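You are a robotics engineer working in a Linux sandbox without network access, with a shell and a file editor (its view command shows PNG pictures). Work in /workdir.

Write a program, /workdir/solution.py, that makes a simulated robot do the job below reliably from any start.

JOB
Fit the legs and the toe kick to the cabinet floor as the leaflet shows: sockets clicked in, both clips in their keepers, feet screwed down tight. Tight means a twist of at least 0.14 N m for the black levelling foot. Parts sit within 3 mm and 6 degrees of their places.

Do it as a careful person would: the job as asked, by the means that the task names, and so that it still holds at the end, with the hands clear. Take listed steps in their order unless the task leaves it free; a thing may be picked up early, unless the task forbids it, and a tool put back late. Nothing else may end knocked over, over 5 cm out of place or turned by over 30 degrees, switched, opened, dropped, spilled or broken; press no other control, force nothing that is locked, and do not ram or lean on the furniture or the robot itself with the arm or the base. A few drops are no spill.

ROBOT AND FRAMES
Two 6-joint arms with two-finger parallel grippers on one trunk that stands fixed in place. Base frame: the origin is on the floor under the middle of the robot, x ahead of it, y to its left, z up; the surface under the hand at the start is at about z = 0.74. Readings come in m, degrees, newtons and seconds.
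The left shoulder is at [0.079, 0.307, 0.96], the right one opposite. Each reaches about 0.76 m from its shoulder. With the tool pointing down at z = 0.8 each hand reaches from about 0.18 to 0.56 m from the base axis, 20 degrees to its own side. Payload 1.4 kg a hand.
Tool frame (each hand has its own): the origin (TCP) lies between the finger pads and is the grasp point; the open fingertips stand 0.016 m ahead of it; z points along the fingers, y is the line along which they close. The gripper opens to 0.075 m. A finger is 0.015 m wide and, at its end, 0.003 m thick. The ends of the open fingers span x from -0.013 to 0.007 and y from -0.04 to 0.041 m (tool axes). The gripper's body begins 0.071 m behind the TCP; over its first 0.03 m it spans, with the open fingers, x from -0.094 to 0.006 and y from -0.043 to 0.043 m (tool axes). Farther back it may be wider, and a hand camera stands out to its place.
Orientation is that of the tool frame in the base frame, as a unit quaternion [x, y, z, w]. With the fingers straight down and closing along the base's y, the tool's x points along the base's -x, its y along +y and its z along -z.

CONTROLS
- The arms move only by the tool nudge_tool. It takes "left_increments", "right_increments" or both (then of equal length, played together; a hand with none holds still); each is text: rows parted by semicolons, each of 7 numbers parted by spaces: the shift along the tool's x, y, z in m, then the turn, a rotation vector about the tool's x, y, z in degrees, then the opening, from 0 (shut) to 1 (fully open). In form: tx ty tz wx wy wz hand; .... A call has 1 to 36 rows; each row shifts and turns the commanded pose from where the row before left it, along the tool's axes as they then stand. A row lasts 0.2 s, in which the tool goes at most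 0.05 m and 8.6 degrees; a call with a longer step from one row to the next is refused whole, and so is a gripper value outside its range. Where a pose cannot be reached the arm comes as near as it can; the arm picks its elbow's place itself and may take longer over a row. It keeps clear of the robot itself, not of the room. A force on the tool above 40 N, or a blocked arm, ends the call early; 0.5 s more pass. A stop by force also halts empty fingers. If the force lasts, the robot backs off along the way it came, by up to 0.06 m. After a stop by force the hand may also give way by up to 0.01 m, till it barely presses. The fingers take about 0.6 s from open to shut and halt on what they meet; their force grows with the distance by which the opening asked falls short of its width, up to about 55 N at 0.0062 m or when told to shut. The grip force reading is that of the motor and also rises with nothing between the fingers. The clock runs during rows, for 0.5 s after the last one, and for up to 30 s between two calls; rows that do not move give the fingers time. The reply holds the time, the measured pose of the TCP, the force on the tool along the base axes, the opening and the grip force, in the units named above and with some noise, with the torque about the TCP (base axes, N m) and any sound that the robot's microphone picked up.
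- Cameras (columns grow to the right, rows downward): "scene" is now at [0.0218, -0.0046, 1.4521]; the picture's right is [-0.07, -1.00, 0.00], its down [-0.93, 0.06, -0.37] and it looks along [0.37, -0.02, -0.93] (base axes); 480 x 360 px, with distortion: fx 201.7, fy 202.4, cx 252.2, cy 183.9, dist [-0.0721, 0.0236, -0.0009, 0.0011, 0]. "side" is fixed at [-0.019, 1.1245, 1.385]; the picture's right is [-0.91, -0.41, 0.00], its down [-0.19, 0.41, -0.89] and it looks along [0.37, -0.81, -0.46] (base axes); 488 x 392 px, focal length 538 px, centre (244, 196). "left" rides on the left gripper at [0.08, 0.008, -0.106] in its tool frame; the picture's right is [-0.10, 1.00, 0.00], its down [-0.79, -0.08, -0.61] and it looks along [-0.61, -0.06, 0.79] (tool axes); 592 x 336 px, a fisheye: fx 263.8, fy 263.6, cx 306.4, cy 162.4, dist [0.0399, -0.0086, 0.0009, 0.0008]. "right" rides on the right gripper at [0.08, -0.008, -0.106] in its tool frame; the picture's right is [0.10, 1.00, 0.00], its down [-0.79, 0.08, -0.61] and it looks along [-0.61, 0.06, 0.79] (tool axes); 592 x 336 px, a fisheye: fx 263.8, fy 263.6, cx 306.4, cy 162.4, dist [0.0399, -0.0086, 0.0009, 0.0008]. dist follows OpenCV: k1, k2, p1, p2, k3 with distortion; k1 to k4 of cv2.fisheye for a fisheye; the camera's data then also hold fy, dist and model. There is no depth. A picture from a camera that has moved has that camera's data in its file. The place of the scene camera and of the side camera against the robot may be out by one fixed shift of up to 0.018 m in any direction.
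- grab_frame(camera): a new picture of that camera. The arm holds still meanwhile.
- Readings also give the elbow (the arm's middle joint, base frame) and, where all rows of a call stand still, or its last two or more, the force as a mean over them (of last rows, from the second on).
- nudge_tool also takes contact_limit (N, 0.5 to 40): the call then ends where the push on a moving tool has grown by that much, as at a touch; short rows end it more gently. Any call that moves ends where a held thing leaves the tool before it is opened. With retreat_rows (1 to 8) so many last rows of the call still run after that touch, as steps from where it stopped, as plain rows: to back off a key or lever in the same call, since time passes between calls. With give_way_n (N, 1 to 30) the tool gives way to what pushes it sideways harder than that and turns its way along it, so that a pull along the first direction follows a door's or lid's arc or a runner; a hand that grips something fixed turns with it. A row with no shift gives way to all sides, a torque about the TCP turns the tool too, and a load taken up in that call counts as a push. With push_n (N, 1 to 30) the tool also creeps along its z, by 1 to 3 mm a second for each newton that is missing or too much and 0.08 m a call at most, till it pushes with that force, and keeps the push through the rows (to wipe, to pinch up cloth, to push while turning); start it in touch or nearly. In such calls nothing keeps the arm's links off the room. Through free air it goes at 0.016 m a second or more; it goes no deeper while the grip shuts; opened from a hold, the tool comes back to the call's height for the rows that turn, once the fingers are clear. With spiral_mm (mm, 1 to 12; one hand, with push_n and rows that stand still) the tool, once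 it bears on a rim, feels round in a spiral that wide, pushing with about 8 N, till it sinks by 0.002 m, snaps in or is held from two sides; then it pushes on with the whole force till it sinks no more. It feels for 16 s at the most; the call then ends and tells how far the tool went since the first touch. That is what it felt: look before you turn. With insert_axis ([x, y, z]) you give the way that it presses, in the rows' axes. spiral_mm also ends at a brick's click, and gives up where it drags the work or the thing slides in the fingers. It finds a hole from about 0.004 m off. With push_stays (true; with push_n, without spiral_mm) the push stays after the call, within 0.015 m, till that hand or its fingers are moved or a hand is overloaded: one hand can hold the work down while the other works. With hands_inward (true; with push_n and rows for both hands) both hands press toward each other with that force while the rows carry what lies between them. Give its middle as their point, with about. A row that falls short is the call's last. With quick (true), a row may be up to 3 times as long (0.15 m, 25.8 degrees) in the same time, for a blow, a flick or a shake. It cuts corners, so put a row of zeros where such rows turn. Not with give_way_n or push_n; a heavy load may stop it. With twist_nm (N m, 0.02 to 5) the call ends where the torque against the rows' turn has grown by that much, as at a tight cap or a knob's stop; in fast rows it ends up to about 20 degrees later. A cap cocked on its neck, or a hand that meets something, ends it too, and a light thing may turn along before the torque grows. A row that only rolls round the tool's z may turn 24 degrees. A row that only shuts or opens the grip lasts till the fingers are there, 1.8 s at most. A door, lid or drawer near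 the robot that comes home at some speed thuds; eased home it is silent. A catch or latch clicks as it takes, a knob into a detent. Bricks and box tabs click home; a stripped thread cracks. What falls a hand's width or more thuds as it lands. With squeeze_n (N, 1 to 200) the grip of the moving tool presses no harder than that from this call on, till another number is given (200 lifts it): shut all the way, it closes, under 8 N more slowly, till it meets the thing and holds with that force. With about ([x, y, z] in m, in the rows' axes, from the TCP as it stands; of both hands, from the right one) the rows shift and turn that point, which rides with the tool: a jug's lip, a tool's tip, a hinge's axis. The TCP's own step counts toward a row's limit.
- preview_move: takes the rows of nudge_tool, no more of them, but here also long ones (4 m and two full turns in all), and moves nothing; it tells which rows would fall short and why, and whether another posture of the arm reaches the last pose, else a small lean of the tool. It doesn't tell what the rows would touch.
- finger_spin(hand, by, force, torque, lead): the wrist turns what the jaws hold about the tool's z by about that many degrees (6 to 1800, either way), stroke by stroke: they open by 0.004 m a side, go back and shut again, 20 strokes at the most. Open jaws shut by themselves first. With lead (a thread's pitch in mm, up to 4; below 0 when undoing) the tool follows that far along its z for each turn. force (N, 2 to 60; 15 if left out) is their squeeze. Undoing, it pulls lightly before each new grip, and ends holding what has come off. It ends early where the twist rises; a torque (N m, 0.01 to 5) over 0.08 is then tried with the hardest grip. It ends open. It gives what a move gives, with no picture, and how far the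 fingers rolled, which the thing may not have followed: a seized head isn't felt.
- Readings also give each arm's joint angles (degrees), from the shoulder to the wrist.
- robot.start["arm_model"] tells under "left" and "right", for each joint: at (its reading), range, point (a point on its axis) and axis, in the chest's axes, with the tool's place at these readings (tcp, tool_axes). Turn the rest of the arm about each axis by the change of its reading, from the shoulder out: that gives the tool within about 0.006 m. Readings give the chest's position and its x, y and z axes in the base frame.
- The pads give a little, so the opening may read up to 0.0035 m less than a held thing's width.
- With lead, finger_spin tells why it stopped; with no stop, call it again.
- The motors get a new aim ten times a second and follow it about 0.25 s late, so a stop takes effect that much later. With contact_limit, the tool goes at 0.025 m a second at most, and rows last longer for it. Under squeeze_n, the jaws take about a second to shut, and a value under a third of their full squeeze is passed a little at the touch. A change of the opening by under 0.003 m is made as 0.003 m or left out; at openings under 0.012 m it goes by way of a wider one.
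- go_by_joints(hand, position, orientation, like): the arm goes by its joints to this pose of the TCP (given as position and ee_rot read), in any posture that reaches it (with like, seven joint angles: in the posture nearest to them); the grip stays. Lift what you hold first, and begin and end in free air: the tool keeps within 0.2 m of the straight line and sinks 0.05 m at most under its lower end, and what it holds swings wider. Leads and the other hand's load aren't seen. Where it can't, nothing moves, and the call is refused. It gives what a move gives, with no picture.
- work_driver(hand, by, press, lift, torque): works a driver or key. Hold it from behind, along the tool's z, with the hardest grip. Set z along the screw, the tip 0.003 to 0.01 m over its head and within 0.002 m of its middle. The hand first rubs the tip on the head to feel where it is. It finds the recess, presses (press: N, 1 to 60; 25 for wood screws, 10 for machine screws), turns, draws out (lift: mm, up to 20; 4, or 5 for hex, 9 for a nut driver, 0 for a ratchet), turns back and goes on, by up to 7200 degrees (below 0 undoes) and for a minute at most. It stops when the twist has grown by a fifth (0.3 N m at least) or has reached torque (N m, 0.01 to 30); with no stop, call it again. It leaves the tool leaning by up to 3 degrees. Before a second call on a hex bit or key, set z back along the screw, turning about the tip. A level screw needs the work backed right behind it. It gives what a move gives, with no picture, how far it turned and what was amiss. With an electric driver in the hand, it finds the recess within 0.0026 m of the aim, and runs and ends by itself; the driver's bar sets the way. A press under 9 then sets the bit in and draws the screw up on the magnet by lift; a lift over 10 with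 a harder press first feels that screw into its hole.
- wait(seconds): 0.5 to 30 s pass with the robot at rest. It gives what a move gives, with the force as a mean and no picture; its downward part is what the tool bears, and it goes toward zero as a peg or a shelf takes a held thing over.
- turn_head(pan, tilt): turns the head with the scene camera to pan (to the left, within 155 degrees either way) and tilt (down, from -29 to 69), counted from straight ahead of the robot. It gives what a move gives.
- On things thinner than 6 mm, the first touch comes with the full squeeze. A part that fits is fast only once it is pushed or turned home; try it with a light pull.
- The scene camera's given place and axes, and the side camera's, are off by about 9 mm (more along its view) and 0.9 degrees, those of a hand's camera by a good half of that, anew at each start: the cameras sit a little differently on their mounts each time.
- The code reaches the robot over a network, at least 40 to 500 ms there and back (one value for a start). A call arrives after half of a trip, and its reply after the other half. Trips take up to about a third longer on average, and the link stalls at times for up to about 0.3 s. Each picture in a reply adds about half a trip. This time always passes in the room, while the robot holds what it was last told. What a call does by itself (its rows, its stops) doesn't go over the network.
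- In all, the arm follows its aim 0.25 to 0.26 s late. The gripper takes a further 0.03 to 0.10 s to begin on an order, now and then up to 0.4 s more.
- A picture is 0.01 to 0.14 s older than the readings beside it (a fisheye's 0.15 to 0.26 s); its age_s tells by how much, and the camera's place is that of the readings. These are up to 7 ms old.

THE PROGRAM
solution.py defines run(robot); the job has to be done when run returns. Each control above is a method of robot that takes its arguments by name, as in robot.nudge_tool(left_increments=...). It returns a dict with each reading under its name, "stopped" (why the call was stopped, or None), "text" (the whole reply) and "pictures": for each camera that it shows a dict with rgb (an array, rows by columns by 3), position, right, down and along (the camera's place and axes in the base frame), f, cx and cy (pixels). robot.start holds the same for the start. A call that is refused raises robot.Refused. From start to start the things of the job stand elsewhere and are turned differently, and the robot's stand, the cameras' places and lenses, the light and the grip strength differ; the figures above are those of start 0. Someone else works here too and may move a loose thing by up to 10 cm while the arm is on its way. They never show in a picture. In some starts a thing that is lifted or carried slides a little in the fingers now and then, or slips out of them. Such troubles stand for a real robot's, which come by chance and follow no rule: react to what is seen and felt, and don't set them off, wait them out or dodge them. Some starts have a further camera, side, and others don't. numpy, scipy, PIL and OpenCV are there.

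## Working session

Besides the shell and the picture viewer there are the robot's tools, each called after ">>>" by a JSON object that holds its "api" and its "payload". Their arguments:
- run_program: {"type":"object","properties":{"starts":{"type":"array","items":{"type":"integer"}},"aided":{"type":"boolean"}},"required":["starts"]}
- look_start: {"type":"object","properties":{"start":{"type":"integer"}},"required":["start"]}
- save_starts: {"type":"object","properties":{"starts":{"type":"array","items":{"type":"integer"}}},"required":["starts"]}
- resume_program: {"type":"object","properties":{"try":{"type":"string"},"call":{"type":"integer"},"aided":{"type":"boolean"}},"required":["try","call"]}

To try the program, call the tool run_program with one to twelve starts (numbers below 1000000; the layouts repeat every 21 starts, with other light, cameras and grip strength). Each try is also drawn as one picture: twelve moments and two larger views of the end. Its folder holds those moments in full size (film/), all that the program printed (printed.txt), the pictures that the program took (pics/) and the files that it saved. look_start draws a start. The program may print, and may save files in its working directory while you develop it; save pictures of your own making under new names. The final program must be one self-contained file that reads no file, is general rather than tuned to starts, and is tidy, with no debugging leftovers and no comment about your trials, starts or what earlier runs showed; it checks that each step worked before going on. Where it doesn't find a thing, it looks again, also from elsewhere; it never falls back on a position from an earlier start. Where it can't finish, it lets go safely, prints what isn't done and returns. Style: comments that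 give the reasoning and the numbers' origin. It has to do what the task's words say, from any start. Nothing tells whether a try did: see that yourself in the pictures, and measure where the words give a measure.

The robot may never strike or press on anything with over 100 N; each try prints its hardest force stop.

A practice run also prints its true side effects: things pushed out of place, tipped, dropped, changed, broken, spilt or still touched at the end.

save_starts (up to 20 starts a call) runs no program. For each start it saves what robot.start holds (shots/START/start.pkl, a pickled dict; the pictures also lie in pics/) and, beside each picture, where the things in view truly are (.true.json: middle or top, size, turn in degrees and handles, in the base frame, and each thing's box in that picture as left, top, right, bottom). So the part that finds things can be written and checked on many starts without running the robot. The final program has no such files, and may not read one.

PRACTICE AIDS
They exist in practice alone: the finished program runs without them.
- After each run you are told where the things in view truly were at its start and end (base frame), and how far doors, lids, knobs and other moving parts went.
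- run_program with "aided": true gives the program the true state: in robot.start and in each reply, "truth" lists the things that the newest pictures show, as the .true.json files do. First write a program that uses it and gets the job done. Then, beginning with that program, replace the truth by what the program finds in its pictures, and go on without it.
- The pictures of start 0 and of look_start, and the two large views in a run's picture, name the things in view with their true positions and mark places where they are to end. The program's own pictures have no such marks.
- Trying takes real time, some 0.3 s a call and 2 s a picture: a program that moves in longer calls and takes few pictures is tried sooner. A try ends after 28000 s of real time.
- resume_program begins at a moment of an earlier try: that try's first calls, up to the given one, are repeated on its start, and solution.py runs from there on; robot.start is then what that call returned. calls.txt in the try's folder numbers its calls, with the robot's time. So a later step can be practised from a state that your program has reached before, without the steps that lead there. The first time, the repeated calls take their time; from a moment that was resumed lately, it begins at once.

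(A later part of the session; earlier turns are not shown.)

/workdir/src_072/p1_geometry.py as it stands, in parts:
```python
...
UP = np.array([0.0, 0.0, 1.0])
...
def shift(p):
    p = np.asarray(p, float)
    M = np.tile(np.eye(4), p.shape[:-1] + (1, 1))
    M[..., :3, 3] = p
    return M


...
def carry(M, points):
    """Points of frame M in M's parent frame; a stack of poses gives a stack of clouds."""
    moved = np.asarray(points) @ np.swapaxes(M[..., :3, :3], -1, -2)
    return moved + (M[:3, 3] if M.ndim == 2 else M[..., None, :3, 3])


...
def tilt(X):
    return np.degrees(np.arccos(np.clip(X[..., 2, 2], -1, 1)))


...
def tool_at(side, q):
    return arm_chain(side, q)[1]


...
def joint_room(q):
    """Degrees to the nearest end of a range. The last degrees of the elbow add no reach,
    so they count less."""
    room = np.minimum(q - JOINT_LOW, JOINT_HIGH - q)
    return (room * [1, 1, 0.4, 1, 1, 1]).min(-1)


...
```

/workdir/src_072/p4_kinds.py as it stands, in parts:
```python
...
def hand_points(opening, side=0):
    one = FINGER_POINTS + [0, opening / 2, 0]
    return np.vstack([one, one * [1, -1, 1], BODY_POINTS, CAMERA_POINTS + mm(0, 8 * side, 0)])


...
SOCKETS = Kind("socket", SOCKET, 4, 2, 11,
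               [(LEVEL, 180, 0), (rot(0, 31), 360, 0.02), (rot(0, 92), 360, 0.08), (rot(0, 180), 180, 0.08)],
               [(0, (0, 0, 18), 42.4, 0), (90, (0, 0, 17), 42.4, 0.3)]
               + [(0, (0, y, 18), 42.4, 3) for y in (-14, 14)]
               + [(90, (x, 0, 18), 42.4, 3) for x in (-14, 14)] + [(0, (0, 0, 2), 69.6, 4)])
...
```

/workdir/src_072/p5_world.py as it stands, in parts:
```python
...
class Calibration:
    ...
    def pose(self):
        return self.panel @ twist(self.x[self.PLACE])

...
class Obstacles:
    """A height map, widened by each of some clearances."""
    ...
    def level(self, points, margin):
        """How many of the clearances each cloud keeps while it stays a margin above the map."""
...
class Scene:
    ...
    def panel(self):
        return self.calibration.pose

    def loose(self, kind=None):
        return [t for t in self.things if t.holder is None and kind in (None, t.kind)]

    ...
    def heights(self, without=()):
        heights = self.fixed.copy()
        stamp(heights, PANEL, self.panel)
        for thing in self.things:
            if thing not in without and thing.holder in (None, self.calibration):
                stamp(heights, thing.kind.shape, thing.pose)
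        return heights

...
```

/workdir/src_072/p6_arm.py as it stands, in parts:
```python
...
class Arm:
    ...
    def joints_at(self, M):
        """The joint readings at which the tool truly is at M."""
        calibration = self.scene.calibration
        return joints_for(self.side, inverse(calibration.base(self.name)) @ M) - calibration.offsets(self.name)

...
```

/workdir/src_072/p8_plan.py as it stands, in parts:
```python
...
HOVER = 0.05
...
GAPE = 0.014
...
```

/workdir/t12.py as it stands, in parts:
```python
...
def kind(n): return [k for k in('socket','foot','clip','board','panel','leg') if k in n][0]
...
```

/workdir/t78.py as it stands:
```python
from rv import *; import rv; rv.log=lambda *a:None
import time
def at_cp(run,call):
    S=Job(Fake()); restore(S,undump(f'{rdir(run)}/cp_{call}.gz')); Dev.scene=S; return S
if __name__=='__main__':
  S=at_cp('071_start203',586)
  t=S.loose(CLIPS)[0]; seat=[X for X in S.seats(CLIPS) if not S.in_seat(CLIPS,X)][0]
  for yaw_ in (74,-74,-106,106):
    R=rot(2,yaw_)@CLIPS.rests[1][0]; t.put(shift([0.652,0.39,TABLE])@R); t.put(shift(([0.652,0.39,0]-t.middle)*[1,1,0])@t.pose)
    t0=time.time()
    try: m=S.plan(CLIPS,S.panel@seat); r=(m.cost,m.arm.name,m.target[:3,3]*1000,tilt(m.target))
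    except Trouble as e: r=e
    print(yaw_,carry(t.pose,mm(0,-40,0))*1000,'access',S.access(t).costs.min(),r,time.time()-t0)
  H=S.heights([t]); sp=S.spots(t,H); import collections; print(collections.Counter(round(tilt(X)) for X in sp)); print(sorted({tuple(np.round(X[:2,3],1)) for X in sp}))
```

```bash
cd /workdir && sed -n 120,158p src/p5_world.py && sed -n 285,362p src/p5_world.py && cat > t86.py <<'E'
from t78 import *
S=at_cp('072_start208',193)
for t in S.loose(): print(t.kind.name,t.middle*1000,t.heading,tilt(t.pose))
print(S.panel[:3,3])
t=S.loose(SOCKETS)[0]; H=S.heights([t]); O=Obstacles(H); kind=SOCKETS
tools=(t.pose@kind.alike[:,None]@kind.grasps); lean=180-tilt(tools)
arm=S.arms['right']
for i,k in zip(*np.nonzero(lean<75)):
    T=tools[i,k]; q=arm.joints_at(T); r=joint_room(q); r2=joint_room(arm.joints_at(shift(HOVER*UP)@T))
    if r<-5: continue
    hand=hand_points(kind.widths[k]+GAPE,arm.side); P=carry(T,hand)
    x,_,z=carry(tool_at(arm.side,q),hand).T
    print(i,k,'cost',kind.costs[k],'lean %.0f'%lean[i,k],'z',T[:3,2].round(2),'x',T[:3,0].round(2),'room %.0f %.0f'%(r,r2),'lvl',O.level(P[None],0.001+0.008*(hand[:,0]<-0.08)),'plat minx %.0f'%(1000*x[z<0.857].min()),q.round())
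E
python3 t86.py
```

```text
# ------------------------------------------------------------------------------- height maps
# Seen from above, in cells of 2 mm; rows run along x.

CELL, MAP_CORNER, MAP_SHAPE = 0.002, np.array([-0.1, -0.85]), (575, 850)
MAP_XY = MAP_CORNER + CELL * np.stack(np.indices(MAP_SHAPE), -1)
# The slab that carries the arms; it can overhang the table.
PLATFORM = Shape([box((-74, 166), (-430, 430), (797, 857), BLACK)], DARK)
ARM_BASES = Shape([Tube(1000 * shoulder(side)[:2], 58, (857, 1040), BLACK) for side in SIDES.values()], DARK)


def cells(points):
    k = ((points[..., :2] - MAP_CORNER) / CELL + 0.5).astype(np.int32)
    return np.clip(k[..., 0], 0, MAP_SHAPE[0] - 1), np.clip(k[..., 1], 0, MAP_SHAPE[1] - 1)


def largest(mask):
    _, labels, stats, _ = cv2.connectedComponentsWithStats(mask.astype(np.uint8))
    return labels == 1 + stats[1:, cv2.CC_STAT_AREA].argmax() if len(stats) > 1 else labels > 0


def filled(mask):
    """The convex hull of a mask."""
    out = np.zeros(mask.shape, np.uint8)
    if mask.any():
        cv2.fillConvexPoly(out, cv2.convexHull(cv2.findNonZero(mask.astype(np.uint8))), 1)
    return out > 0


def stamp(heights, shape, X):
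    """Raise a height map to the tops of a shape's solids."""
    for solid in shape.solids:
        points = carry(X, solid.points)
        hull = cv2.convexHull(np.stack(cells(points)[::-1], -1))
        x, y, w, h = cv2.boundingRect(hull)
        patch = cv2.fillConvexPoly(np.zeros((h, w), np.float32), hull - np.int32([x, y]),
                                   float(points[:, 2].max()))
        np.maximum(heights[y:y + h, x:x + w], patch, out=heights[y:y + h, x:x + w])


                if slack[0] > 1:
                    self.calibration.loosen_panel(*slack)
                self.calibration.learn(self.calibration.panel_in, view, fit)
                return True
        return False

    # -- the whole table, from the head

    def from_above(self, view, layer, z):
        """A layer of the picture as a map of the level z."""
        uv = view.show(np.dstack([MAP_XY, np.full(MAP_SHAPE, z)])).astype(np.float32)
        return cv2.remap(layer.astype(np.float32), uv, None, cv2.INTER_LINEAR)

    def map_mat(self, view):
        """The mat, and the leaflet: the large white area that reaches into it from behind."""
        green = np.uint8(self.from_above(view, view.classes[MAT], TABLE) > 0.5)
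        green = cv2.morphologyEx(green, cv2.MORPH_OPEN, disc(6))
        mat = filled(green & largest(cv2.dilate(green, disc(30))))
        # It may go on for some 6 cm where the platform hides it.
        hidden = self.from_above(view, view.cover([(PLATFORM, inverse(view.pose))], 3), TABLE) > 0.5
        mat |= hidden & np.roll(mat, -30, 0)
        white = (self.from_above(view, view.classes[WHITE], TABLE) > 0.5) & mat & (MAP_XY[..., 0] > 0.4)
        self.leaflet = np.uint8(filled(largest(cv2.morphologyEx(np.uint8(white), cv2.MORPH_CLOSE, disc(3)))))
        self.mat = cv2.erode(np.uint8(mat), disc(5)) > cv2.dilate(self.leaflet, disc(3))

    def find_panel(self, view):
        """The best match of a wooden rectangle, then the way round that suits its holes."""
        wood = self.from_above(view, view.classes[WOOD], TABLE + PANEL_THICKNESS) * self.mat
        wood, matches = wood[::2, ::2].astype(np.float32), []
        for heading in range(0, 180, 3):
            x, y, _ = np.abs(carry(rot(2, -heading), grid((-240, 240), (-240, 240), (0, 0), 4))).T
            outside = np.maximum(x - 0.19, y - 0.12).reshape(121, 121)
            match = cv2.filter2D(wood, -1, np.float32(np.where(outside < 0, 1, -1.0 * (outside < 0.016))))
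            matches.append((match.max(), heading, np.unravel_index(match.argmax(), match.shape)))
        _, heading, cell = max(matches)
        X = shift([*MAP_XY[::2, ::2][cell], TABLE + PANEL_THICKNESS]) @ rot(2, heading)
        holes = mm(*((x + peg, y, 0) for x, y in SOCKET_PLACES for peg in (-24, 24)))
        cov, others = spread((4, 4, 8), (0.7, 0.7, 1.5)), self.bodies(view, [PANEL, *self.things])
        fit = best_fit(view, PANEL, inverse(view.pose) @ X, cov, others)
        if self.calibration.panel is None:
            half = min(rot(2, [0, 180]),
                       key=lambda R: lookup(view.tone, view.pixels(carry(fit.X @ R, holes)))[:, 0].sum())
        else:
            half = min(rot(2, [0, 180]), key=lambda R: gap(X @ R, self.panel)[1])
        fit = best_fit(view, PANEL, fit.X @ half, cov, others)
        if fit.quality < 0.35:
            raise Trouble("the panel is not to be seen")
        self.calibration.set_panel(X @ half)
        self.calibration.learn(self.calibration.panel_in, view, fit)

    def map_fixtures(self, view):
        """Heights of what never moves: the table, the wooden holders, the leaflet and the robot."""
        self.fixed = np.full(MAP_SHAPE, TABLE, np.float32)
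        wood = view.classes[WOOD] * ~view.cover(self.bodies(view, self.loose(SOCKETS) + self.loose(FEET)), 3)
        wood = ((self.from_above(view, wood, TABLE + 0.012) > 0.5) & self.mat).astype(np.uint8)
        wood = cv2.morphologyEx(cv2.morphologyEx(wood, cv2.MORPH_OPEN, disc(3)), cv2.MORPH_CLOSE, disc(13))
        # The sockets' rack is broad and 14 mm high, the feet's channel narrow and 19 mm.
        rack = cv2.dilate(cv2.morphologyEx(wood, cv2.MORPH_OPEN, disc(14)), disc(8))
        self.fixed += wood * np.where(rack, 0.014, 0.019)
        # The leaflet leans back by about 35 degrees and is 0.25 m high. Only at its foot does
        # the map show it as wide as it is.
        columns = np.flatnonzero(self.leaflet.any(0))
        if len(columns) > 50:
            x, y = MAP_XY[self.leaflet.argmax(0)[columns], columns][len(columns) // 4:-len(columns) // 4].T
            slope, offset = np.polyfit(y, x, 1)
            behind, along = MAP_XY @ [1, -slope] - offset + 0.004, MAP_XY @ [slope, 1]
            foot = along[(self.leaflet > 0) & (behind < 0.04)]
            within = (behind > 0) & (along > foot.min() - 0.004) & (along < foot.max() + 0.004)
            self.fixed += within * np.minimum(0.02 + 1.7 * behind, 0.3)
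        stamp(self.fixed, PLATFORM, LEVEL)
        stamp(self.fixed, ARM_BASES, LEVEL)

    # -- single things

    def see(self, view, thing, *slacks, least=0.42, changes=()):
        """Measure a thing near its known pose. True if the picture bears it out. A wider slack
        is tried unless a narrower one has fitted plainly, and has to fit distinctly better."""
        guess, best = inverse(view.pose) @ thing.pose, None
toe kick [378.6 464.8 781.5] 15.1872055165303 0.14636303961599678
leg [ 403.2 -429.6  783.5] 16.914978868514364 0.0
clip [576.3  41.7 750.4] -10.011251202239162 0.0
foot [514.4 220.9 755.7] -0.013697309554972144 0.0
foot [191.9 312.2 765.5] 0.003820964834045554 0.0
leg [ 300.7 -490.6  779.7] 28.035946280566886 0.0
leg [651.7 254.4 778.9] 56.37274536537692 0.0
foot [602.2 384.2 755.7] -0.0037071119547529624 0.0
clip [ 519.4 -529.5  750. ] 68.81938720785135 0.0
socket [ 183.4 -148.8  758.9] 134.78381789031098 0.25439825607533706
foot [383.5 409.8 759. ] 0.0031269152087022903 0.0
leg [441.3 239.7 778.9] 65.18005452151135 0.0
[ 0.4 -0.   0.8]
0 0 cost 0.0 lean 67 z [-0.7 -0.7 -0.4] x [-0.3 -0.3  0.9] room 1 -3 lvl [0] plat minx 141 [51. 74. 82. 87.  3. -1.]
0 1 cost 0.0 lean 60 z [-0.6 -0.6 -0.5] x [-0.3 -0.4  0.9] room 8 3 lvl [0] plat minx 142 [51. 67. 89. 80.  3. -1.]
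0 2 cost 0.0 lean 52 z [-0.6 -0.6 -0.6] x [-0.4 -0.4  0.8] room 16 9 lvl [0] plat minx 143 [52. 60. 96. 72.  2. -2.]
0 3 cost 0.0 lean 45 z [-0.5 -0.5 -0.7] x [-0.5 -0.5  0.7] room 23 15 lvl [0] plat minx 145 [ 52.  52. 102.  65.   2.  -3.]
0 4 cost 0.0 lean 37 z [-0.4 -0.4 -0.8] x [-0.6 -0.6  0.6] room 26 22 lvl [0] plat minx 146 [ 52.  45. 109.  58.   2.  -4.]
0 5 cost 0.0 lean 30 z [-0.4 -0.3 -0.9] x [-0.6 -0.6  0.5] room 23 24 lvl [0] plat minx 148 [ 52.  38. 116.  50.   1.  -4.]
0 6 cost 0.0 lean 22 z [-0.3 -0.3 -0.9] x [-0.7 -0.7  0.4] room 21 22 lvl [0] plat minx 146 [ 53.  31. 124.  43.   0.  -5.]
0 7 cost 0.0 lean 15 z [-0.2 -0.2 -1. ] x [-0.7 -0.7  0.3] room 18 19 lvl [0] plat minx 141 [ 53.  24. 131.  36.  -0.  -6.]
0 8 cost 0.0 lean 7 z [-0.1 -0.1 -1. ] x [-0.7 -0.7  0.1] room 15 17 lvl [0] plat minx 134 [ 54.  17. 138.  28.  -1.  -7.]
0 9 cost 0.0 lean 0 z [-0.  0. -1.] x [-0.7 -0.7 -0. ] room 12 14 lvl [0] plat minx 128 [ 54.  10. 145.  21.  -2.  -8.]
0 10 cost 0.0 lean 8 z [ 0.1  0.1 -1. ] x [-0.7 -0.7 -0.1] room 9 11 lvl [0] plat minx 122 [ 55.   3. 152.  13.  -3.  -9.]
0 11 cost 0.0 lean 15 z [ 0.2  0.2 -1. ] x [-0.7 -0.7 -0.3] room 6 9 lvl [0] plat minx 88 [ 57.  -4. 159.   5.  -5. -10.]
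0 12 cost 0.0 lean 23 z [ 0.3  0.3 -0.9] x [-0.7 -0.7 -0.4] room 4 6 lvl [0] plat minx 67 [ 58. -10. 166.  -3.  -7. -11.]
0 13 cost 0.0 lean 30 z [ 0.3  0.4 -0.9] x [-0.6 -0.6 -0.5] room 1 4 lvl [0] plat minx 61 [ 61. -16. 173. -11. -10. -12.]
0 14 cost 0.0 lean 38 z [ 0.4  0.4 -0.8] x [-0.6 -0.6 -0.6] room -2 1 lvl [0] plat minx 57 [ 63. -21. 180. -21. -13. -13.]
0 15 cost 0.0 lean 45 z [ 0.5  0.5 -0.7] x [-0.5 -0.5 -0.7] room -5 -1 lvl [0] plat minx 54 [ 67. -19. 187. -36. -18. -15.]
0 38 cost 0.3 lean 75 z [ 0.7 -0.7 -0.3] x [ 0.2 -0.2  1. ] room 17 13 lvl [0] plat minx -22 [ 95.  71. 104.  71. -41.  14.]
0 39 cost 0.3 lean 67 z [ 0.7 -0.7 -0.4] x [ 0.3 -0.3  0.9] room 25 19 lvl [0] plat minx -26 [ 95.  63. 110.  63. -40.  19.]
0 40 cost 0.3 lean 60 z [ 0.6 -0.6 -0.5] x [ 0.3 -0.4  0.9] room 24 23 lvl [0] plat minx -27 [ 94.  56. 116.  56. -38.  25.]
0 41 cost 0.3 lean 52 z [ 0.6 -0.6 -0.6] x [ 0.4 -0.4  0.8] room 21 21 lvl [0] plat minx -25 [ 93.  48. 122.  49. -35.  30.]
0 42 cost 0.3 lean 45 z [ 0.5 -0.5 -0.7] x [ 0.5 -0.5  0.7] room 19 19 lvl [0] plat minx -21 [ 91.  41. 127.  43. -32.  36.]
0 43 cost 0.3 lean 37 z [ 0.4 -0.4 -0.8] x [ 0.6 -0.6  0.6] room 17 18 lvl [0] plat minx 12 [ 89.  34. 132.  37. -29.  41.]
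0 44 cost 0.3 lean 30 z [ 0.3 -0.3 -0.9] x [ 0.6 -0.6  0.5] room 15 16 lvl [0] plat minx 18 [ 87.  27. 137.  32. -25.  46.]
0 45 cost 0.3 lean 22 z [ 0.3 -0.3 -0.9] x [ 0.7 -0.7  0.4] room 13 15 lvl [0] plat minx 45 [ 83.  20. 141.  27. -20.  51.]
0 46 cost 0.3 lean 15 z [ 0.2 -0.2 -1. ] x [ 0.7 -0.7  0.3] room 12 13 lvl [0] plat minx 52 [ 79.  14. 145.  24. -15.  57.]
0 47 cost 0.3 lean 7 z [ 0.1 -0.1 -1. ] x [ 0.7 -0.7  0.1] room 10 12 lvl [0] plat minx 65 [ 74.   9. 149.  21.  -9.  62.]
0 48 cost 0.3 lean 0 z [-0.  0. -1.] x [ 0.7 -0.7 -0. ] room 9 11 lvl [0] plat minx 72 [ 68.   4. 152.  19.  -2.  68.]
0 49 cost 0.3 lean 8 z [-0.1  0.1 -1. ] x [ 0.7 -0.7 -0.1] room 9 11 lvl [0] plat minx 80 [ 62.   1. 154.  18.   5.  75.]
0 50 cost 0.3 lean 15 z [-0.2  0.2 -1. ] x [ 0.7 -0.7 -0.3] room 8 10 lvl [0] plat minx 110 [ 55.  -0. 155.  18.  13.  81.]
0 51 cost 0.3 lean 23 z [-0.3  0.3 -0.9] x [ 0.7 -0.7 -0.4] room 8 10 lvl [0] plat minx 118 [ 48.   0. 155.  19.  20.  89.]
0 52 cost 0.3 lean 30 z [-0.3  0.4 -0.9] x [ 0.6 -0.6 -0.5] room 8 10 lvl [0] plat minx 125 [ 41.   3. 154.  21.  28.  97.]
0 53 cost 0.3 lean 38 z [-0.4  0.4 -0.8] x [ 0.6 -0.6 -0.6] room 9 11 lvl [0] plat minx 133 [ 34.   8. 153.  24.  35. 106.]
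0 54 cost 0.3 lean 45 z [-0.5  0.5 -0.7] x [ 0.5 -0.5 -0.7] room 2 2 lvl [0] plat minx 140 [ 28.  14. 150.  29.  40. 116.]
0 74 cost 3.0 lean 67 z [-0.7 -0.7 -0.4] x [-0.3 -0.3  0.9] room -2 -6 lvl [0] plat minx 151 [51. 76. 76. 90.  3. -0.]
0 75 cost 3.0 lean 60 z [-0.6 -0.6 -0.5] x [-0.3 -0.4  0.9] room 5 0 lvl [0] plat minx 152 [51. 69. 84. 83.  2. -1.]
0 76 cost 3.0 lean 52 z [-0.6 -0.6 -0.6] x [-0.4 -0.4  0.8] room 13 7 lvl [0] plat minx 153 [51. 62. 91. 75.  2. -2.]
0 77 cost 3.0 lean 45 z [-0.5 -0.5 -0.7] x [-0.5 -0.5  0.7] room 20 13 lvl [0] plat minx 155 [51. 54. 98. 68.  2. -3.]
0 78 cost 3.0 lean 37 z [-0.4 -0.4 -0.8] x [-0.6 -0.6  0.6] room 28 20 lvl [0] plat minx 156 [ 52.  47. 105.  60.   1.  -3.]
0 79 cost 3.0 lean 30 z [-0.4 -0.3 -0.9] x [-0.6 -0.6  0.5] room 25 26 lvl [0] plat minx 158 [ 52.  40. 112.  52.   1.  -4.]
0 80 cost 3.0 lean 22 z [-0.3 -0.3 -0.9] x [-0.7 -0.7  0.4] room 22 23 lvl [0] plat minx 156 [ 52.  33. 120.  45.   0.  -5.]
0 81 cost 3.0 lean 15 z [-0.2 -0.2 -1. ] x [-0.7 -0.7  0.3] room 19 21 lvl [0] plat minx 150 [ 53.  26. 127.  37.  -0.  -6.]
0 82 cost 3.0 lean 7 z [-0.1 -0.1 -1. ] x [-0.7 -0.7  0.1] room 16 18 lvl [0] plat minx 144 [ 53.  19. 134.  29.  -1.  -6.]
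0 83 cost 3.0 lean 0 z [-0.  0. -1.] x [-0.7 -0.7 -0. ] room 13 15 lvl [0] plat minx 138 [ 54.  12. 142.  21.  -2.  -7.]
0 84 cost 3.0 lean 8 z [ 0.1  0.1 -1. ] x [-0.7 -0.7 -0.1] room 10 13 lvl [0] plat minx 131 [ 55.   5. 149.  13.  -3.  -8.]
0 85 cost 3.0 lean 15 z [ 0.2  0.2 -1. ] x [-0.7 -0.7 -0.3] room 8 10 lvl [0] plat minx 98 [ 56.  -1. 156.   5.  -5.  -9.]
0 86 cost 3.0 lean 23 z [ 0.3  0.3 -0.9] x [-0.7 -0.7 -0.4] room 5 7 lvl [0] plat minx 77 [ 57.  -7. 163.  -4.  -7. -10.]
0 87 cost 3.0 lean 30 z [ 0.3  0.4 -0.9] x [-0.6 -0.6 -0.5] room 2 5 lvl [0] plat minx 71 [ 59. -12. 171. -13.  -9. -11.]
0 88 cost 3.0 lean 38 z [ 0.4  0.4 -0.8] x [-0.6 -0.6 -0.6] room -1 2 lvl [0] plat minx 67 [ 61. -15. 178. -24. -12. -12.]
0 89 cost 3.0 lean 45 z [ 0.5  0.5 -0.7] x [-0.5 -0.5 -0.7] room -4 -1 lvl [0] plat minx 64 [ 64. -11. 185. -42. -16. -13.]
0 96 cost 3.0 lean 60 z [-0.6 -0.6 -0.5] x [-0.3 -0.4  0.9] room 11 6 lvl [0] plat minx 132 [52. 65. 94. 77.  3. -1.]
0 97 cost 3.0 lean 52 z [-0.6 -0.6 -0.6] x [-0.4 -0.4  0.8] room 18 12 lvl [0] plat minx 134 [ 52.  58. 100.  70.   3.  -2.]
0 98 cost 3.0 lean 45 z [-0.5 -0.5 -0.7] x [-0.5 -0.5  0.7] room 25 18 lvl [0] plat minx 135 [ 52.  51. 107.  63.   2.  -3.]
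0 99 cost 3.0 lean 37 z [-0.4 -0.4 -0.8] x [-0.6 -0.6  0.6] room 25 24 lvl [0] plat minx 137 [ 52.  43. 114.  56.   2.  -4.]
0 100 cost 3.0 lean 30 z [-0.4 -0.3 -0.9] x [-0.6 -0.6  0.5] room 22 22 lvl [0] plat minx 138 [ 53.  36. 120.  48.   1.  -5.]
0 101 cost 3.0 lean 22 z [-0.3 -0.3 -0.9] x [-0.7 -0.7  0.4] room 19 20 lvl [0] plat minx 136 [ 53.  29. 127.  41.   1.  -5.]
0 102 cost 3.0 lean 15 z [-0.2 -0.2 -1. ] x [-0.7 -0.7  0.3] room 16 18 lvl [0] plat minx 131 [ 53.  22. 134.  34.  -0.  -6.]
0 103 cost 3.0 lean 7 z [-0.1 -0.1 -1. ] x [-0.7 -0.7  0.1] room 14 15 lvl [0] plat minx 124 [ 54.  14. 141.  27.  -1.  -7.]
0 104 cost 3.0 lean 0 z [-0.  0. -1.] x [-0.7 -0.7 -0. ] room 11 13 lvl [0] plat minx 118 [ 55.   7. 148.  20.  -2.  -8.]
0 105 cost 3.0 lean 8 z [ 0.1  0.1 -1. ] x [-0.7 -0.7 -0.1] room 8 10 lvl [0] plat minx 112 [ 56.  -0. 155.  13.  -4.  -9.]
0 106 cost 3.0 lean 15 z [ 0.2  0.2 -1. ] x [-0.7 -0.7 -0.3] room 5 8 lvl [0] plat minx 79 [ 58.  -7. 162.   6.  -5. -11.]
0 107 cost 3.0 lean 23 z [ 0.3  0.3 -0.9] x [-0.7 -0.7 -0.4] room 2 5 lvl [0] plat minx 57 [ 60. -15. 169.  -1.  -8. -12.]
0 108 cost 3.0 lean 30 z [ 0.3  0.4 -0.9] x [-0.6 -0.6 -0.5] room -0 3 lvl [0] plat minx 51 [ 62. -22. 176.  -8. -11. -13.]
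0 109 cost 3.0 lean 38 z [ 0.4  0.4 -0.8] x [-0.6 -0.6 -0.6] room -3 1 lvl [0] plat minx 47 [ 66. -28. 182. -15. -14. -15.]
0 135 cost 3.0 lean 75 z [ 0.7 -0.7 -0.3] x [ 0.2 -0.2  1. ] room 20 15 lvl [0] plat minx -11 [ 93.  70. 107.  68. -43.  15.]
0 136 cost 3.0 lean 67 z [ 0.7 -0.7 -0.4] x [ 0.3 -0.3  0.9] room 25 22 lvl [0] plat minx -15 [ 93.  62. 113.  60. -41.  21.]
0 137 cost 3.0 lean 60 z [ 0.6 -0.6 -0.5] x [ 0.3 -0.4  0.9] room 22 21 lvl [0] plat minx -17 [ 92.  54. 119.  53. -39.  27.]
0 138 cost 3.0 lean 52 z [ 0.6 -0.6 -0.6] x [ 0.4 -0.4  0.8] room 20 20 lvl [0] plat minx -15 [ 91.  47. 125.  46. -36.  32.]
0 139 cost 3.0 lean 45 z [ 0.5 -0.5 -0.7] x [ 0.5 -0.5  0.7] room 18 18 lvl [0] plat minx -11 [ 89.  40. 130.  40. -33.  38.]
0 140 cost 3.0 lean 37 z [ 0.4 -0.4 -0.8] x [ 0.6 -0.6  0.6] room 16 16 lvl [0] plat minx 23 [ 87.  32. 135.  35. -30.  43.]
0 141 cost 3.0 lean 30 z [ 0.3 -0.3 -0.9] x [ 0.6 -0.6  0.5] room 14 15 lvl [0] plat minx 28 [ 84.  25. 140.  30. -26.  49.]
0 142 cost 3.0 lean 22 z [ 0.3 -0.3 -0.9] x [ 0.7 -0.7  0.4] room 13 14 lvl [0] plat minx 55 [ 80.  19. 144.  26. -21.  54.]
0 143 cost 3.0 lean 15 z [ 0.2 -0.2 -1. ] x [ 0.7 -0.7  0.3] room 11 13 lvl [0] plat minx 62 [ 76.  13. 147.  23. -15.  60.]
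0 144 cost 3.0 lean 7 z [ 0.1 -0.1 -1. ] x [ 0.7 -0.7  0.1] room 10 12 lvl [0] plat minx 76 [ 71.   7. 150.  20.  -9.  66.]
0 145 cost 3.0 lean 0 z [-0.  0. -1.] x [ 0.7 -0.7 -0. ] room 9 11 lvl [0] plat minx 83 [ 65.   3. 153.  19.  -2.  72.]
0 146 cost 3.0 lean 8 z [-0.1  0.1 -1. ] x [ 0.7 -0.7 -0.1] room 8 11 lvl [0] plat minx 91 [ 58.   0. 154.  19.   5.  79.]
0 147 cost 3.0 lean 15 z [-0.2  0.2 -1. ] x [ 0.7 -0.7 -0.3] room 8 10 lvl [0] plat minx 120 [ 51.  -0. 155.  19.  13.  86.]
0 148 cost 3.0 lean 23 z [-0.3  0.3 -0.9] x [ 0.7 -0.7 -0.4] room 8 11 lvl [0] plat minx 128 [ 43.   1. 154.  21.  20.  94.]
0 149 cost 3.0 lean 30 z [-0.3  0.4 -0.9] x [ 0.6 -0.6 -0.5] room 9 11 lvl [0] plat minx 136 [ 36.   4. 153.  24.  28. 102.]
0 150 cost 3.0 lean 38 z [-0.4  0.4 -0.8] x [ 0.6 -0.6 -0.6] room 7 7 lvl [0] plat minx 143 [ 30.   9. 151.  27.  34. 111.]
0 151 cost 3.0 lean 45 z [-0.5  0.5 -0.7] x [ 0.5 -0.5 -0.7] room -3 -3 lvl [0] plat minx 150 [ 24.  15. 148.  33.  39. 121.]
0 183 cost 3.0 lean 75 z [ 0.7 -0.7 -0.3] x [ 0.2 -0.2  1. ] room 14 10 lvl [0] plat minx -32 [ 97.  71. 101.  74. -40.  13.]
0 184 cost 3.0 lean 67 z [ 0.7 -0.7 -0.4] x [ 0.3 -0.3  0.9] room 22 16 lvl [0] plat minx -36 [ 97.  64. 107.  66. -38.  18.]
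0 185 cost 3.0 lean 60 z [ 0.6 -0.6 -0.5] x [ 0.3 -0.4  0.9] room 25 22 lvl [0] plat minx -37 [ 96.  57. 113.  59. -36.  24.]
0 186 cost 3.0 lean 52 z [ 0.6 -0.6 -0.6] x [ 0.4 -0.4  0.8] room 23 22 lvl [0] plat minx -36 [ 95.  49. 118.  52. -34.  29.]
0 187 cost 3.0 lean 45 z [ 0.5 -0.5 -0.7] x [ 0.5 -0.5  0.7] room 20 20 lvl [0] plat minx -31 [ 94.  42. 124.  45. -31.  34.]
0 188 cost 3.0 lean 37 z [ 0.4 -0.4 -0.8] x [ 0.6 -0.6  0.6] room 18 19 lvl [0] plat minx 2 [ 92.  35. 129.  39. -28.  39.]
0 189 cost 3.0 lean 30 z [ 0.3 -0.3 -0.9] x [ 0.6 -0.6  0.5] room 16 17 lvl [0] plat minx 7 [ 89.  28. 134.  34. -24.  44.]
0 190 cost 3.0 lean 22 z [ 0.3 -0.3 -0.9] x [ 0.7 -0.7  0.4] room 14 16 lvl [0] plat minx 34 [ 86.  22. 139.  29. -19.  49.]
0 191 cost 3.0 lean 15 z [ 0.2 -0.2 -1. ] x [ 0.7 -0.7  0.3] room 13 14 lvl [0] plat minx 41 [ 82.  15. 143.  25. -14.  54.]
0 192 cost 3.0 lean 7 z [ 0.1 -0.1 -1. ] x [ 0.7 -0.7  0.1] room 11 13 lvl [0] plat minx 55 [ 77.  10. 147.  22.  -9.  59.]
0 193 cost 3.0 lean 0 z [-0.  0. -1.] x [ 0.7 -0.7 -0. ] room 10 12 lvl [0] plat minx 62 [ 72.   5. 150.  20.  -2.  65.]
0 194 cost 3.0 lean 8 z [-0.1  0.1 -1. ] x [ 0.7 -0.7 -0.1] room 9 11 lvl [0] plat minx 85 [ 66.   2. 153.  18.   5.  71.]
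0 195 cost 3.0 lean 15 z [-0.2  0.2 -1. ] x [ 0.7 -0.7 -0.3] room 8 11 lvl [0] plat minx 100 [ 59.  -0. 154.  17.  12.  77.]
0 196 cost 3.0 lean 23 z [-0.3  0.3 -0.9] x [ 0.7 -0.7 -0.4] room 8 10 lvl [0] plat minx 107 [ 52.  -0. 155.  17.  20.  84.]
0 197 cost 3.0 lean 30 z [-0.3  0.4 -0.9] x [ 0.6 -0.6 -0.5] room 8 10 lvl [0] plat minx 115 [ 45.   2. 155.  18.  28.  92.]
0 198 cost 3.0 lean 38 z [-0.4  0.4 -0.8] x [ 0.6 -0.6 -0.6] room 8 10 lvl [0] plat minx 123 [ 38.   6. 154.  21.  35. 101.]
0 199 cost 3.0 lean 45 z [-0.5  0.5 -0.7] x [ 0.5 -0.5 -0.7] room 8 8 lvl [0] plat minx 130 [ 32.  12. 152.  25.  41. 110.]
0 200 cost 3.0 lean 53 z [-0.6  0.6 -0.6] x [ 0.4 -0.4 -0.8] room -3 -3 lvl [0] plat minx 136 [ 27.  19. 148.  31.  46. 121.]
0 232 cost 4.0 lean 67 z [-0.7 -0.7 -0.4] x [-0.3 -0.3  0.9] room 2 -2 lvl [0] plat minx 131 [51. 77. 80. 86.  3. -1.]
0 233 cost 4.0 lean 60 z [-0.6 -0.6 -0.5] x [-0.3 -0.4  0.9] room 10 5 lvl [0] plat minx 132 [51. 69. 87. 78.  3. -1.]
0 234 cost 4.0 lean 52 z [-0.6 -0.6 -0.6] x [-0.4 -0.4  0.8] room 17 11 lvl [0] plat minx 133 [52. 62. 94. 71.  2. -2.]
0 235 cost 4.0 lean 45 z [-0.5 -0.5 -0.7] x [-0.5 -0.5  0.7] room 25 18 lvl [0] plat minx 135 [ 52.  55. 102.  63.   2.  -3.]
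0 236 cost 4.0 lean 37 z [-0.4 -0.4 -0.8] x [-0.6 -0.6  0.6] room 26 25 lvl [0] plat minx 136 [ 52.  48. 109.  55.   2.  -4.]
0 237 cost 4.0 lean 30 z [-0.4 -0.3 -0.9] x [-0.6 -0.6  0.5] room 23 24 lvl [0] plat minx 138 [ 52.  41. 116.  48.   1.  -4.]
0 238 cost 4.0 lean 22 z [-0.3 -0.3 -0.9] x [-0.7 -0.7  0.4] room 20 21 lvl [0] plat minx 136 [ 53.  34. 124.  40.   0.  -5.]
0 239 cost 4.0 lean 15 z [-0.2 -0.2 -1. ] x [-0.7 -0.7  0.3] room 18 19 lvl [0] plat minx 131 [ 53.  27. 131.  32.  -0.  -6.]
0 240 cost 4.0 lean 7 z [-0.1 -0.1 -1. ] x [-0.7 -0.7  0.1] room 15 16 lvl [0] plat minx 124 [ 54.  20. 139.  24.  -1.  -7.]
0 241 cost 4.0 lean 0 z [-0.  0. -1.] x [-0.7 -0.7 -0. ] room 12 13 lvl [0] plat minx 104 [ 55.  13. 146.  16.  -2.  -8.]
0 242 cost 4.0 lean 8 z [ 0.1  0.1 -1. ] x [-0.7 -0.7 -0.1] room 9 11 lvl [0] plat minx 96 [ 56.   7. 153.   8.  -3.  -9.]
0 243 cost 4.0 lean 15 z [ 0.2  0.2 -1. ] x [-0.7 -0.7 -0.3] room 6 8 lvl [0] plat minx 74 [ 57.   1. 160.  -1.  -5. -10.]
0 244 cost 4.0 lean 23 z [ 0.3  0.3 -0.9] x [-0.7 -0.7 -0.4] room 3 5 lvl [0] plat minx 67 [ 58.  -4. 168. -10.  -7. -11.]
0 245 cost 4.0 lean 30 z [ 0.3  0.4 -0.9] x [-0.6 -0.6 -0.5] room 0 3 lvl [0] plat minx 61 [ 61.  -8. 175. -21. -10. -12.]
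0 246 cost 4.0 lean 38 z [ 0.4  0.4 -0.8] x [-0.6 -0.6 -0.6] room -3 0 lvl [0] plat minx 56 [ 63.  -7. 182. -36. -13. -13.]
1 39 cost 0.3 lean 68 z [-0.7  0.7 -0.4] x [-0.3  0.3  0.9] room 20 19 lvl [0] plat minx 132 [  8.  60. 124.  48.  45. -25.]
1 40 cost 0.3 lean 60 z [-0.6  0.6 -0.5] x [-0.3  0.3  0.9] room 18 17 lvl [0] plat minx 135 [  9.  52. 130.  40.  42. -32.]
1 41 cost 0.3 lean 53 z [-0.6  0.6 -0.6] x [-0.4  0.4  0.8] room 16 15 lvl [0] plat minx 138 [ 11.  44. 136.  33.  38. -39.]
1 42 cost 0.3 lean 45 z [-0.5  0.5 -0.7] x [-0.5  0.5  0.7] room 14 14 lvl [0] plat minx 142 [ 13.  36. 141.  28.  34. -46.]
1 43 cost 0.3 lean 38 z [-0.4  0.4 -0.8] x [-0.6  0.6  0.6] room 12 13 lvl [0] plat minx 145 [ 16.  28. 145.  23.  30. -53.]
1 44 cost 0.3 lean 30 z [-0.3  0.4 -0.9] x [-0.6  0.6  0.5] room 11 12 lvl [0] plat minx 147 [ 20.  21. 149.  20.  25. -60.]
1 45 cost 0.3 lean 23 z [-0.3  0.3 -0.9] x [-0.7  0.7  0.4] room 9 11 lvl [0] plat minx 147 [ 25.  14. 151.  18.  19. -66.]
1 46 cost 0.3 lean 15 z [-0.2  0.2 -1. ] x [-0.7  0.7  0.3] room 9 10 lvl [0] plat minx 142 [ 30.   9. 154.  17.  12. -73.]
1 47 cost 0.3 lean 8 z [-0.1  0.1 -1. ] x [-0.7  0.7  0.1] room 8 10 lvl [0] plat minx 136 [ 37.   4. 155.  17.   5. -80.]
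1 48 cost 0.3 lean 0 z [-0.  0. -1.] x [-0.7  0.7  0. ] room 8 10 lvl [0] plat minx 129 [ 43.   2. 155.  19.  -2. -87.]
1 49 cost 0.3 lean 7 z [ 0.1 -0.1 -1. ] x [-0.7  0.7 -0.1] room 8 11 lvl [0] plat minx 122 [ 51.   1. 154.  21. -10. -94.]
1 50 cost 0.3 lean 15 z [ 0.2 -0.2 -1. ] x [-0.7  0.7 -0.3] room 9 11 lvl [0] plat minx 73 [  58.    2.  153.   24.  -17. -101.]
1 51 cost 0.3 lean 22 z [ 0.3 -0.3 -0.9] x [-0.7  0.7 -0.4] room 9 9 lvl [0] plat minx 50 [  65.    5.  150.   28.  -23. -109.]
1 52 cost 0.3 lean 30 z [ 0.3 -0.3 -0.9] x [-0.6  0.6 -0.5] room 1 1 lvl [0] plat minx 44 [  71.    9.  147.   32.  -29. -117.]
1 74 cost 3.0 lean 68 z [ 0.7  0.7 -0.4] x [0.3 0.3 0.9] room 1 -2 lvl [0] plat minx -36 [147.  79. 172. -49. -68.  63.]
1 75 cost 3.0 lean 60 z [ 0.6  0.6 -0.5] x [0.4 0.3 0.9] room -2 -6 lvl [0] plat minx -38 [139.  85. 180. -83. -63.  83.]
1 136 cost 3.0 lean 68 z [-0.7  0.7 -0.4] x [-0.3  0.3  0.9] room 19 18 lvl [0] plat minx 122 [ 11.  59. 127.  44.  47. -27.]
1 137 cost 3.0 lean 60 z [-0.6  0.6 -0.5] x [-0.3  0.3  0.9] room 17 16 lvl [0] plat minx 125 [ 12.  50. 133.  36.  44. -35.]
1 138 cost 3.0 lean 53 z [-0.6  0.6 -0.6] x [-0.4  0.4  0.8] room 15 14 lvl [0] plat minx 129 [ 14.  42. 138.  30.  40. -43.]
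1 139 cost 3.0 lean 45 z [-0.5  0.5 -0.7] x [-0.5  0.5  0.7] room 13 13 lvl [0] plat minx 132 [ 16.  34. 143.  24.  36. -50.]
1 140 cost 3.0 lean 38 z [-0.4  0.4 -0.8] x [-0.6  0.6  0.6] room 11 12 lvl [0] plat minx 135 [ 19.  27. 147.  20.  31. -57.]
1 141 cost 3.0 lean 30 z [-0.3  0.4 -0.9] x [-0.6  0.6  0.5] room 10 11 lvl [0] plat minx 137 [ 24.  19. 150.  18.  26. -64.]
1 142 cost 3.0 lean 23 z [-0.3  0.3 -0.9] x [-0.7  0.7  0.4] room 9 10 lvl [0] plat minx 137 [ 29.  13. 153.  16.  19. -70.]
1 143 cost 3.0 lean 15 z [-0.2  0.2 -1. ] x [-0.7  0.7  0.3] room 8 10 lvl [0] plat minx 132 [ 34.   7. 155.  16.  13. -77.]
1 144 cost 3.0 lean 8 z [-0.1  0.1 -1. ] x [-0.7  0.7  0.1] room 8 10 lvl [0] plat minx 126 [ 41.   3. 155.  17.   5. -84.]
1 145 cost 3.0 lean 0 z [-0.  0. -1.] x [-0.7  0.7  0. ] room 8 10 lvl [0] plat minx 119 [ 48.   1. 155.  19.  -2. -91.]
1 146 cost 3.0 lean 7 z [ 0.1 -0.1 -1. ] x [-0.7  0.7 -0.1] room 8 11 lvl [0] plat minx 112 [ 55.   1. 154.  22. -10. -98.]
1 147 cost 3.0 lean 15 z [ 0.2 -0.2 -1. ] x [-0.7  0.7 -0.3] room 9 12 lvl [0] plat minx 62 [  62.    3.  152.   25.  -17. -106.]
1 148 cost 3.0 lean 22 z [ 0.3 -0.3 -0.9] x [-0.7  0.7 -0.4] room 5 5 lvl [0] plat minx 40 [  68.    6.  149.   29.  -23. -113.]
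1 149 cost 3.0 lean 30 z [ 0.3 -0.3 -0.9] x [-0.6  0.6 -0.5] room -3 -3 lvl [0] plat minx 33 [  74.   11.  145.   35.  -28. -121.]
1 184 cost 3.0 lean 68 z [-0.7  0.7 -0.4] x [-0.3  0.3  0.9] room 21 20 lvl [0] plat minx 142 [  6.  60. 122.  51.  43. -22.]
1 185 cost 3.0 lean 60 z [-0.6  0.6 -0.5] x [-0.3  0.3  0.9] room 19 18 lvl [0] plat minx 145 [  6.  52. 128.  44.  40. -30.]
1 186 cost 3.0 lean 53 z [-0.6  0.6 -0.6] x [-0.4  0.4  0.8] room 17 16 lvl [0] plat minx 148 [  8.  44. 133.  37.  37. -36.]
1 187 cost 3.0 lean 45 z [-0.5  0.5 -0.7] x [-0.5  0.5  0.7] room 15 15 lvl [0] plat minx 151 [ 10.  37. 138.  31.  33. -43.]
1 188 cost 3.0 lean 38 z [-0.4  0.4 -0.8] x [-0.6  0.6  0.6] room 13 13 lvl [0] plat minx 154 [ 13.  29. 143.  27.  29. -49.]
1 189 cost 3.0 lean 30 z [-0.3  0.4 -0.9] x [-0.6  0.6  0.5] room 11 12 lvl [0] plat minx 157 [ 16.  22. 146.  23.  24. -56.]
1 190 cost 3.0 lean 23 z [-0.3  0.3 -0.9] x [-0.7  0.7  0.4] room 10 11 lvl [0] plat minx 157 [ 21.  15. 150.  20.  18. -62.]
1 191 cost 3.0 lean 15 z [-0.2  0.2 -1. ] x [-0.7  0.7  0.3] room 9 11 lvl [0] plat minx 152 [ 26.   9. 152.  19.  12. -69.]
1 192 cost 3.0 lean 8 z [-0.1  0.1 -1. ] x [-0.7  0.7  0.1] room 8 10 lvl [0] plat minx 146 [ 32.   5. 154.  18.   5. -75.]
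1 193 cost 3.0 lean 0 z [-0.  0. -1.] x [-0.7  0.7  0. ] room 8 10 lvl [0] plat minx 139 [ 39.   1. 155.  19.  -2. -82.]
1 194 cost 3.0 lean 7 z [ 0.1 -0.1 -1. ] x [-0.7  0.7 -0.1] room 8 11 lvl [0] plat minx 133 [ 46.   0. 155.  20. -10. -89.]
1 195 cost 3.0 lean 15 z [ 0.2 -0.2 -1. ] x [-0.7  0.7 -0.3] room 9 11 lvl [0] plat minx 84 [ 54.   1. 154.  23. -17. -97.]
1 196 cost 3.0 lean 22 z [ 0.3 -0.3 -0.9] x [-0.7  0.7 -0.4] room 9 12 lvl [0] plat minx 61 [  61.    3.  152.   26.  -24. -105.]
1 197 cost 3.0 lean 30 z [ 0.3 -0.3 -0.9] x [-0.6  0.6 -0.5] room 5 5 lvl [0] plat minx 54 [  67.    8.  149.   30.  -30. -113.]
1 198 cost 3.0 lean 37 z [ 0.4 -0.4 -0.8] x [-0.6  0.6 -0.6] room -4 -4 lvl [0] plat minx 50 [  73.   13.  145.   36.  -35. -122.]
```

View /workdir/runs/072_start208/film.png

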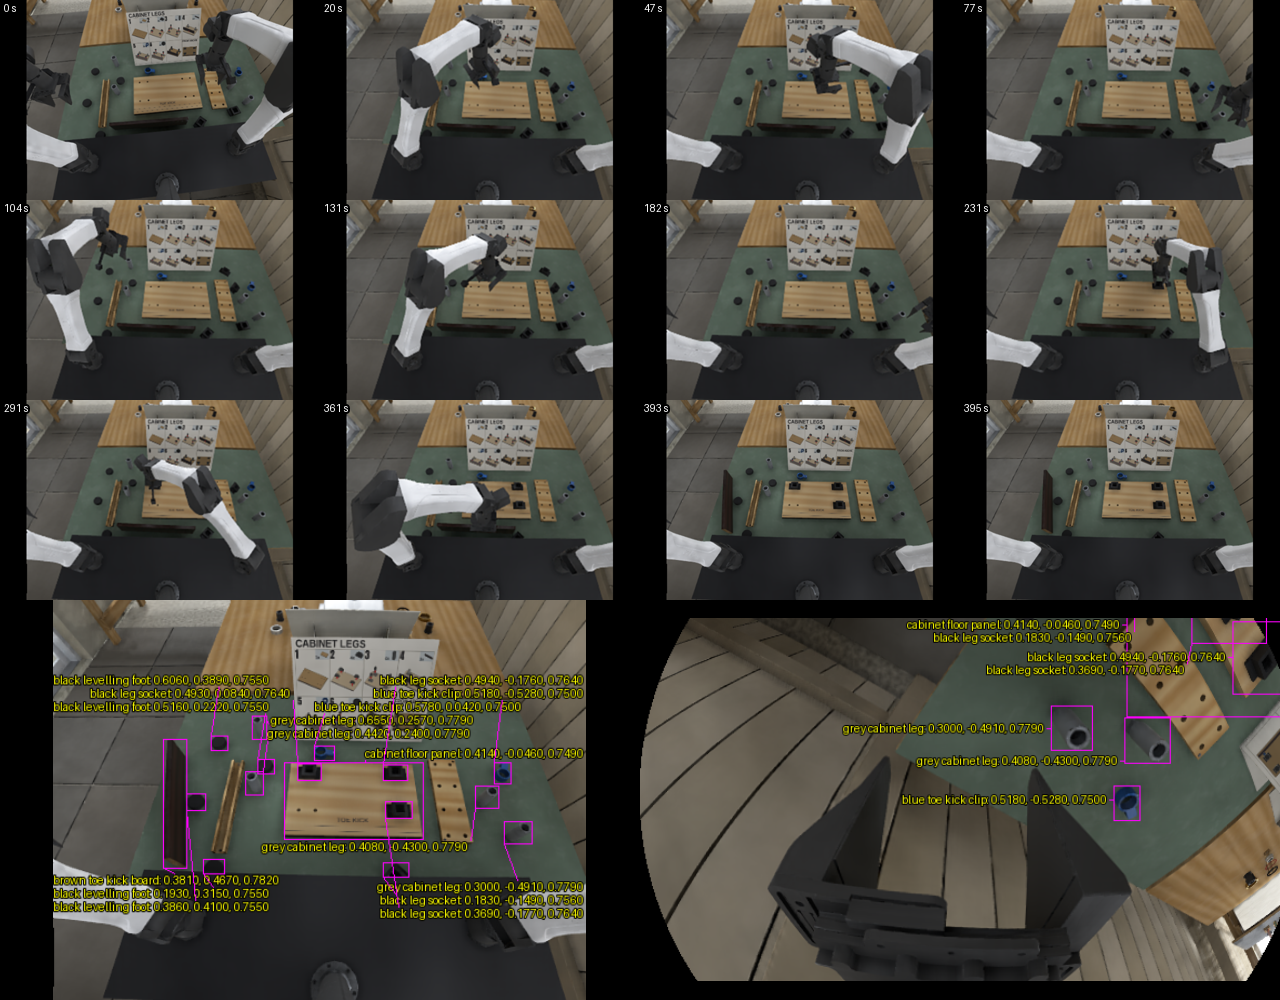

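```bash
cd /workdir && grep -n -i "TROUBLE\|STEP" runs/072_start215/log.txt | cut -c1-170 | tail -22; n=$(grep -n -i "TROUBLE" runs/072_start215/log.txt | head -1 | cut -d: -f1); sed -n "$((n-26)),$((n))p" runs/072_start215/log.txt | cut -c1-230
```

```text
538: 777 == STEP clip [466. -91.] call 550 t1131 cpu126
583: 846 == STEP toe kick [412.  40.] call 597 t1245 cpu136
593: 859 == STEP foot [593. 169.] call 605 t1270 cpu139
854:1206 == STEP foot [592. -91.] call 883 t1745 cpu149
901:1284 !! TROUBLE the right hand has met something call 938 pic 108 attempt step fit_foot enter line_up settle come_again
907:1290 !! TROUBLE the right arm was stopped on its way: stopped in row 17 (right hand): the force on the tool passed its limit at 40 N (the readings are from after the 
931:1426 == STEP foot [534. -92.] call 991 t1987 cpu185
948:1477 !! TROUBLE the panel is not where it was call 1009 pic 123 attempt step fit_foot enter line_up
973:1609 == STEP foot [534. -92.] call 1049 t2154 cpu221
984:1640 !! TROUBLE the panel is not where it was call 1064 pic 135 attempt step fit_foot enter line_up
1009:1768 == STEP foot [534. -92.] call 1105 t2308 cpu250
1097:2060 !! TROUBLE the panel is not where it was call 1201 pic 157 attempt step fit_foot enter line_up
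1124:2167 == STEP foot [535. -92.] call 1239 t2670 cpu346
1138:2195 !! TROUBLE the panel is not where it was call 1252 pic 169 attempt step fit_foot enter line_up
1148:    checkpoint(S); log('== STEP',kind.name,np.round((S.panel@seat)[:2,3]*1000),'call',Dev.calls,'t%.0f'%Dev.t,'cpu%.0f'%_time.process_time()); old(S,kind,seat)
1150:  File "solution.py", line 2717, in step
1162:    raise Trouble("the panel is not where it was")
1163:<run_path>.Trouble: the panel is not where it was
1175:    in_order = (in_order or self.attempt(self.recover)) and self.attempt(self.step, *self.open_steps()[0])
1178:    self.note(trouble)
1184:    if Dev.troubles>=MAX_TROUBLES: raise TooMany('too many troubles')
1186:<run_path>.TooMany: too many troubles
 341 == result socket True [0. 0. 0.] [0. 0. 0.] no truth
 341 CHECKPOINT  215
 341 == STEP socket [467. -92.] call 215 t443 cpu57
 341 plan DRAG socket [ 796 -234  756] right c34.0 w0 lean62 [ 7.6 90.5 30.7 -0.   4.3 89.4] [-114.7  -80.2    0. ] 0.2s
 347 picture 35 right call 220
 347   see True q0.69 s0.68 n202 c0.88 [-2.8 -0.4 -1.4] [ 0.3 -0.5  0.2] socket [ 794 -235  755] t0
 348 plan DRAG socket [ 794 -235  755] right c34.5 w0 lean59 [ 7.2 90.9 26.9  6.7  3.8 90.5] [-114.9  -80.1    0. ] 0.3s
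 348 CHECKPOINT  220
 348 ==  draw_nearer  call 220
 352   settle 6 [-0.  -0.9  0.5] [ 0.1 -0.2 -0.1] F1
 352 >>   work 228  F [ 1.5 -0.3  3. ] T [-0.01, 0.01, -0.01] w0.0
 354 >>   work 229  F [-2.7  0.3  0. ] T [-0.01, -0.06, 0.02] w0.0
 358 picture 36 right call 234
 358   learn panel_in q0.71 s0.70 n160 [ 1.7  2.3 -1.1] [ 0.3 -0.3 -0.4] off [-0.1  0.5  0.1 -3.6  1.8  2.3] None
 358   see True q0.59 s0.59 n92 c0.85 [ 1.5 -0.8 -0.4] [-0.9 -0.1 -0.8] leg [ 666 -430  780] t1
 359   add socket [ 650 -317  755] t180
 360 == done draw_nearer [513.1  37.3 757.8] [ -0.    0.  -90.4] None
 363 plan DRAG socket [ 649 -317  757] right c24.6 w19 lean41 [ -4.2  53.6  88.2   1.4 -10.3 -72.6] [-124.6  -63.8    0. ] 3.2s
 366 picture 37 right call 237
 366   see True q0.74 s0.73 n172 c0.82 [-0.6  1.9  1.4] [-0.2 -0.3  0.6] socket [ 649 -319  755] t179
 367   see True q0.62 s0.62 n83 c0.80 [-0.6 -1.3 -0.7] [ 0.7 -0.3  1.6] leg [ 665 -432  779] t1
 373 plan DRAG socket [ 648 -319  757] right c24.6 w19 lean41 [ -4.3  53.5  88.4   1.4 -10.1 -72.6] [-124.8  -63.5    0. ] 5.7s
 373 CHECKPOINT  237
 373 ==  draw_nearer  call 237
 375   settle 2 [-1.3  0.5  0.3] [0.1 0.2 0.1] F1
 376   settle 2 [ 0.  -0.2  0.8] [-0.2  0.2  0. ] F2
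 377 !! TROUBLE the fingers closed to 0.009 m on the socket call 243 pic 37 attempt step fit_socket bring carry_out draw_nearer close_on
```

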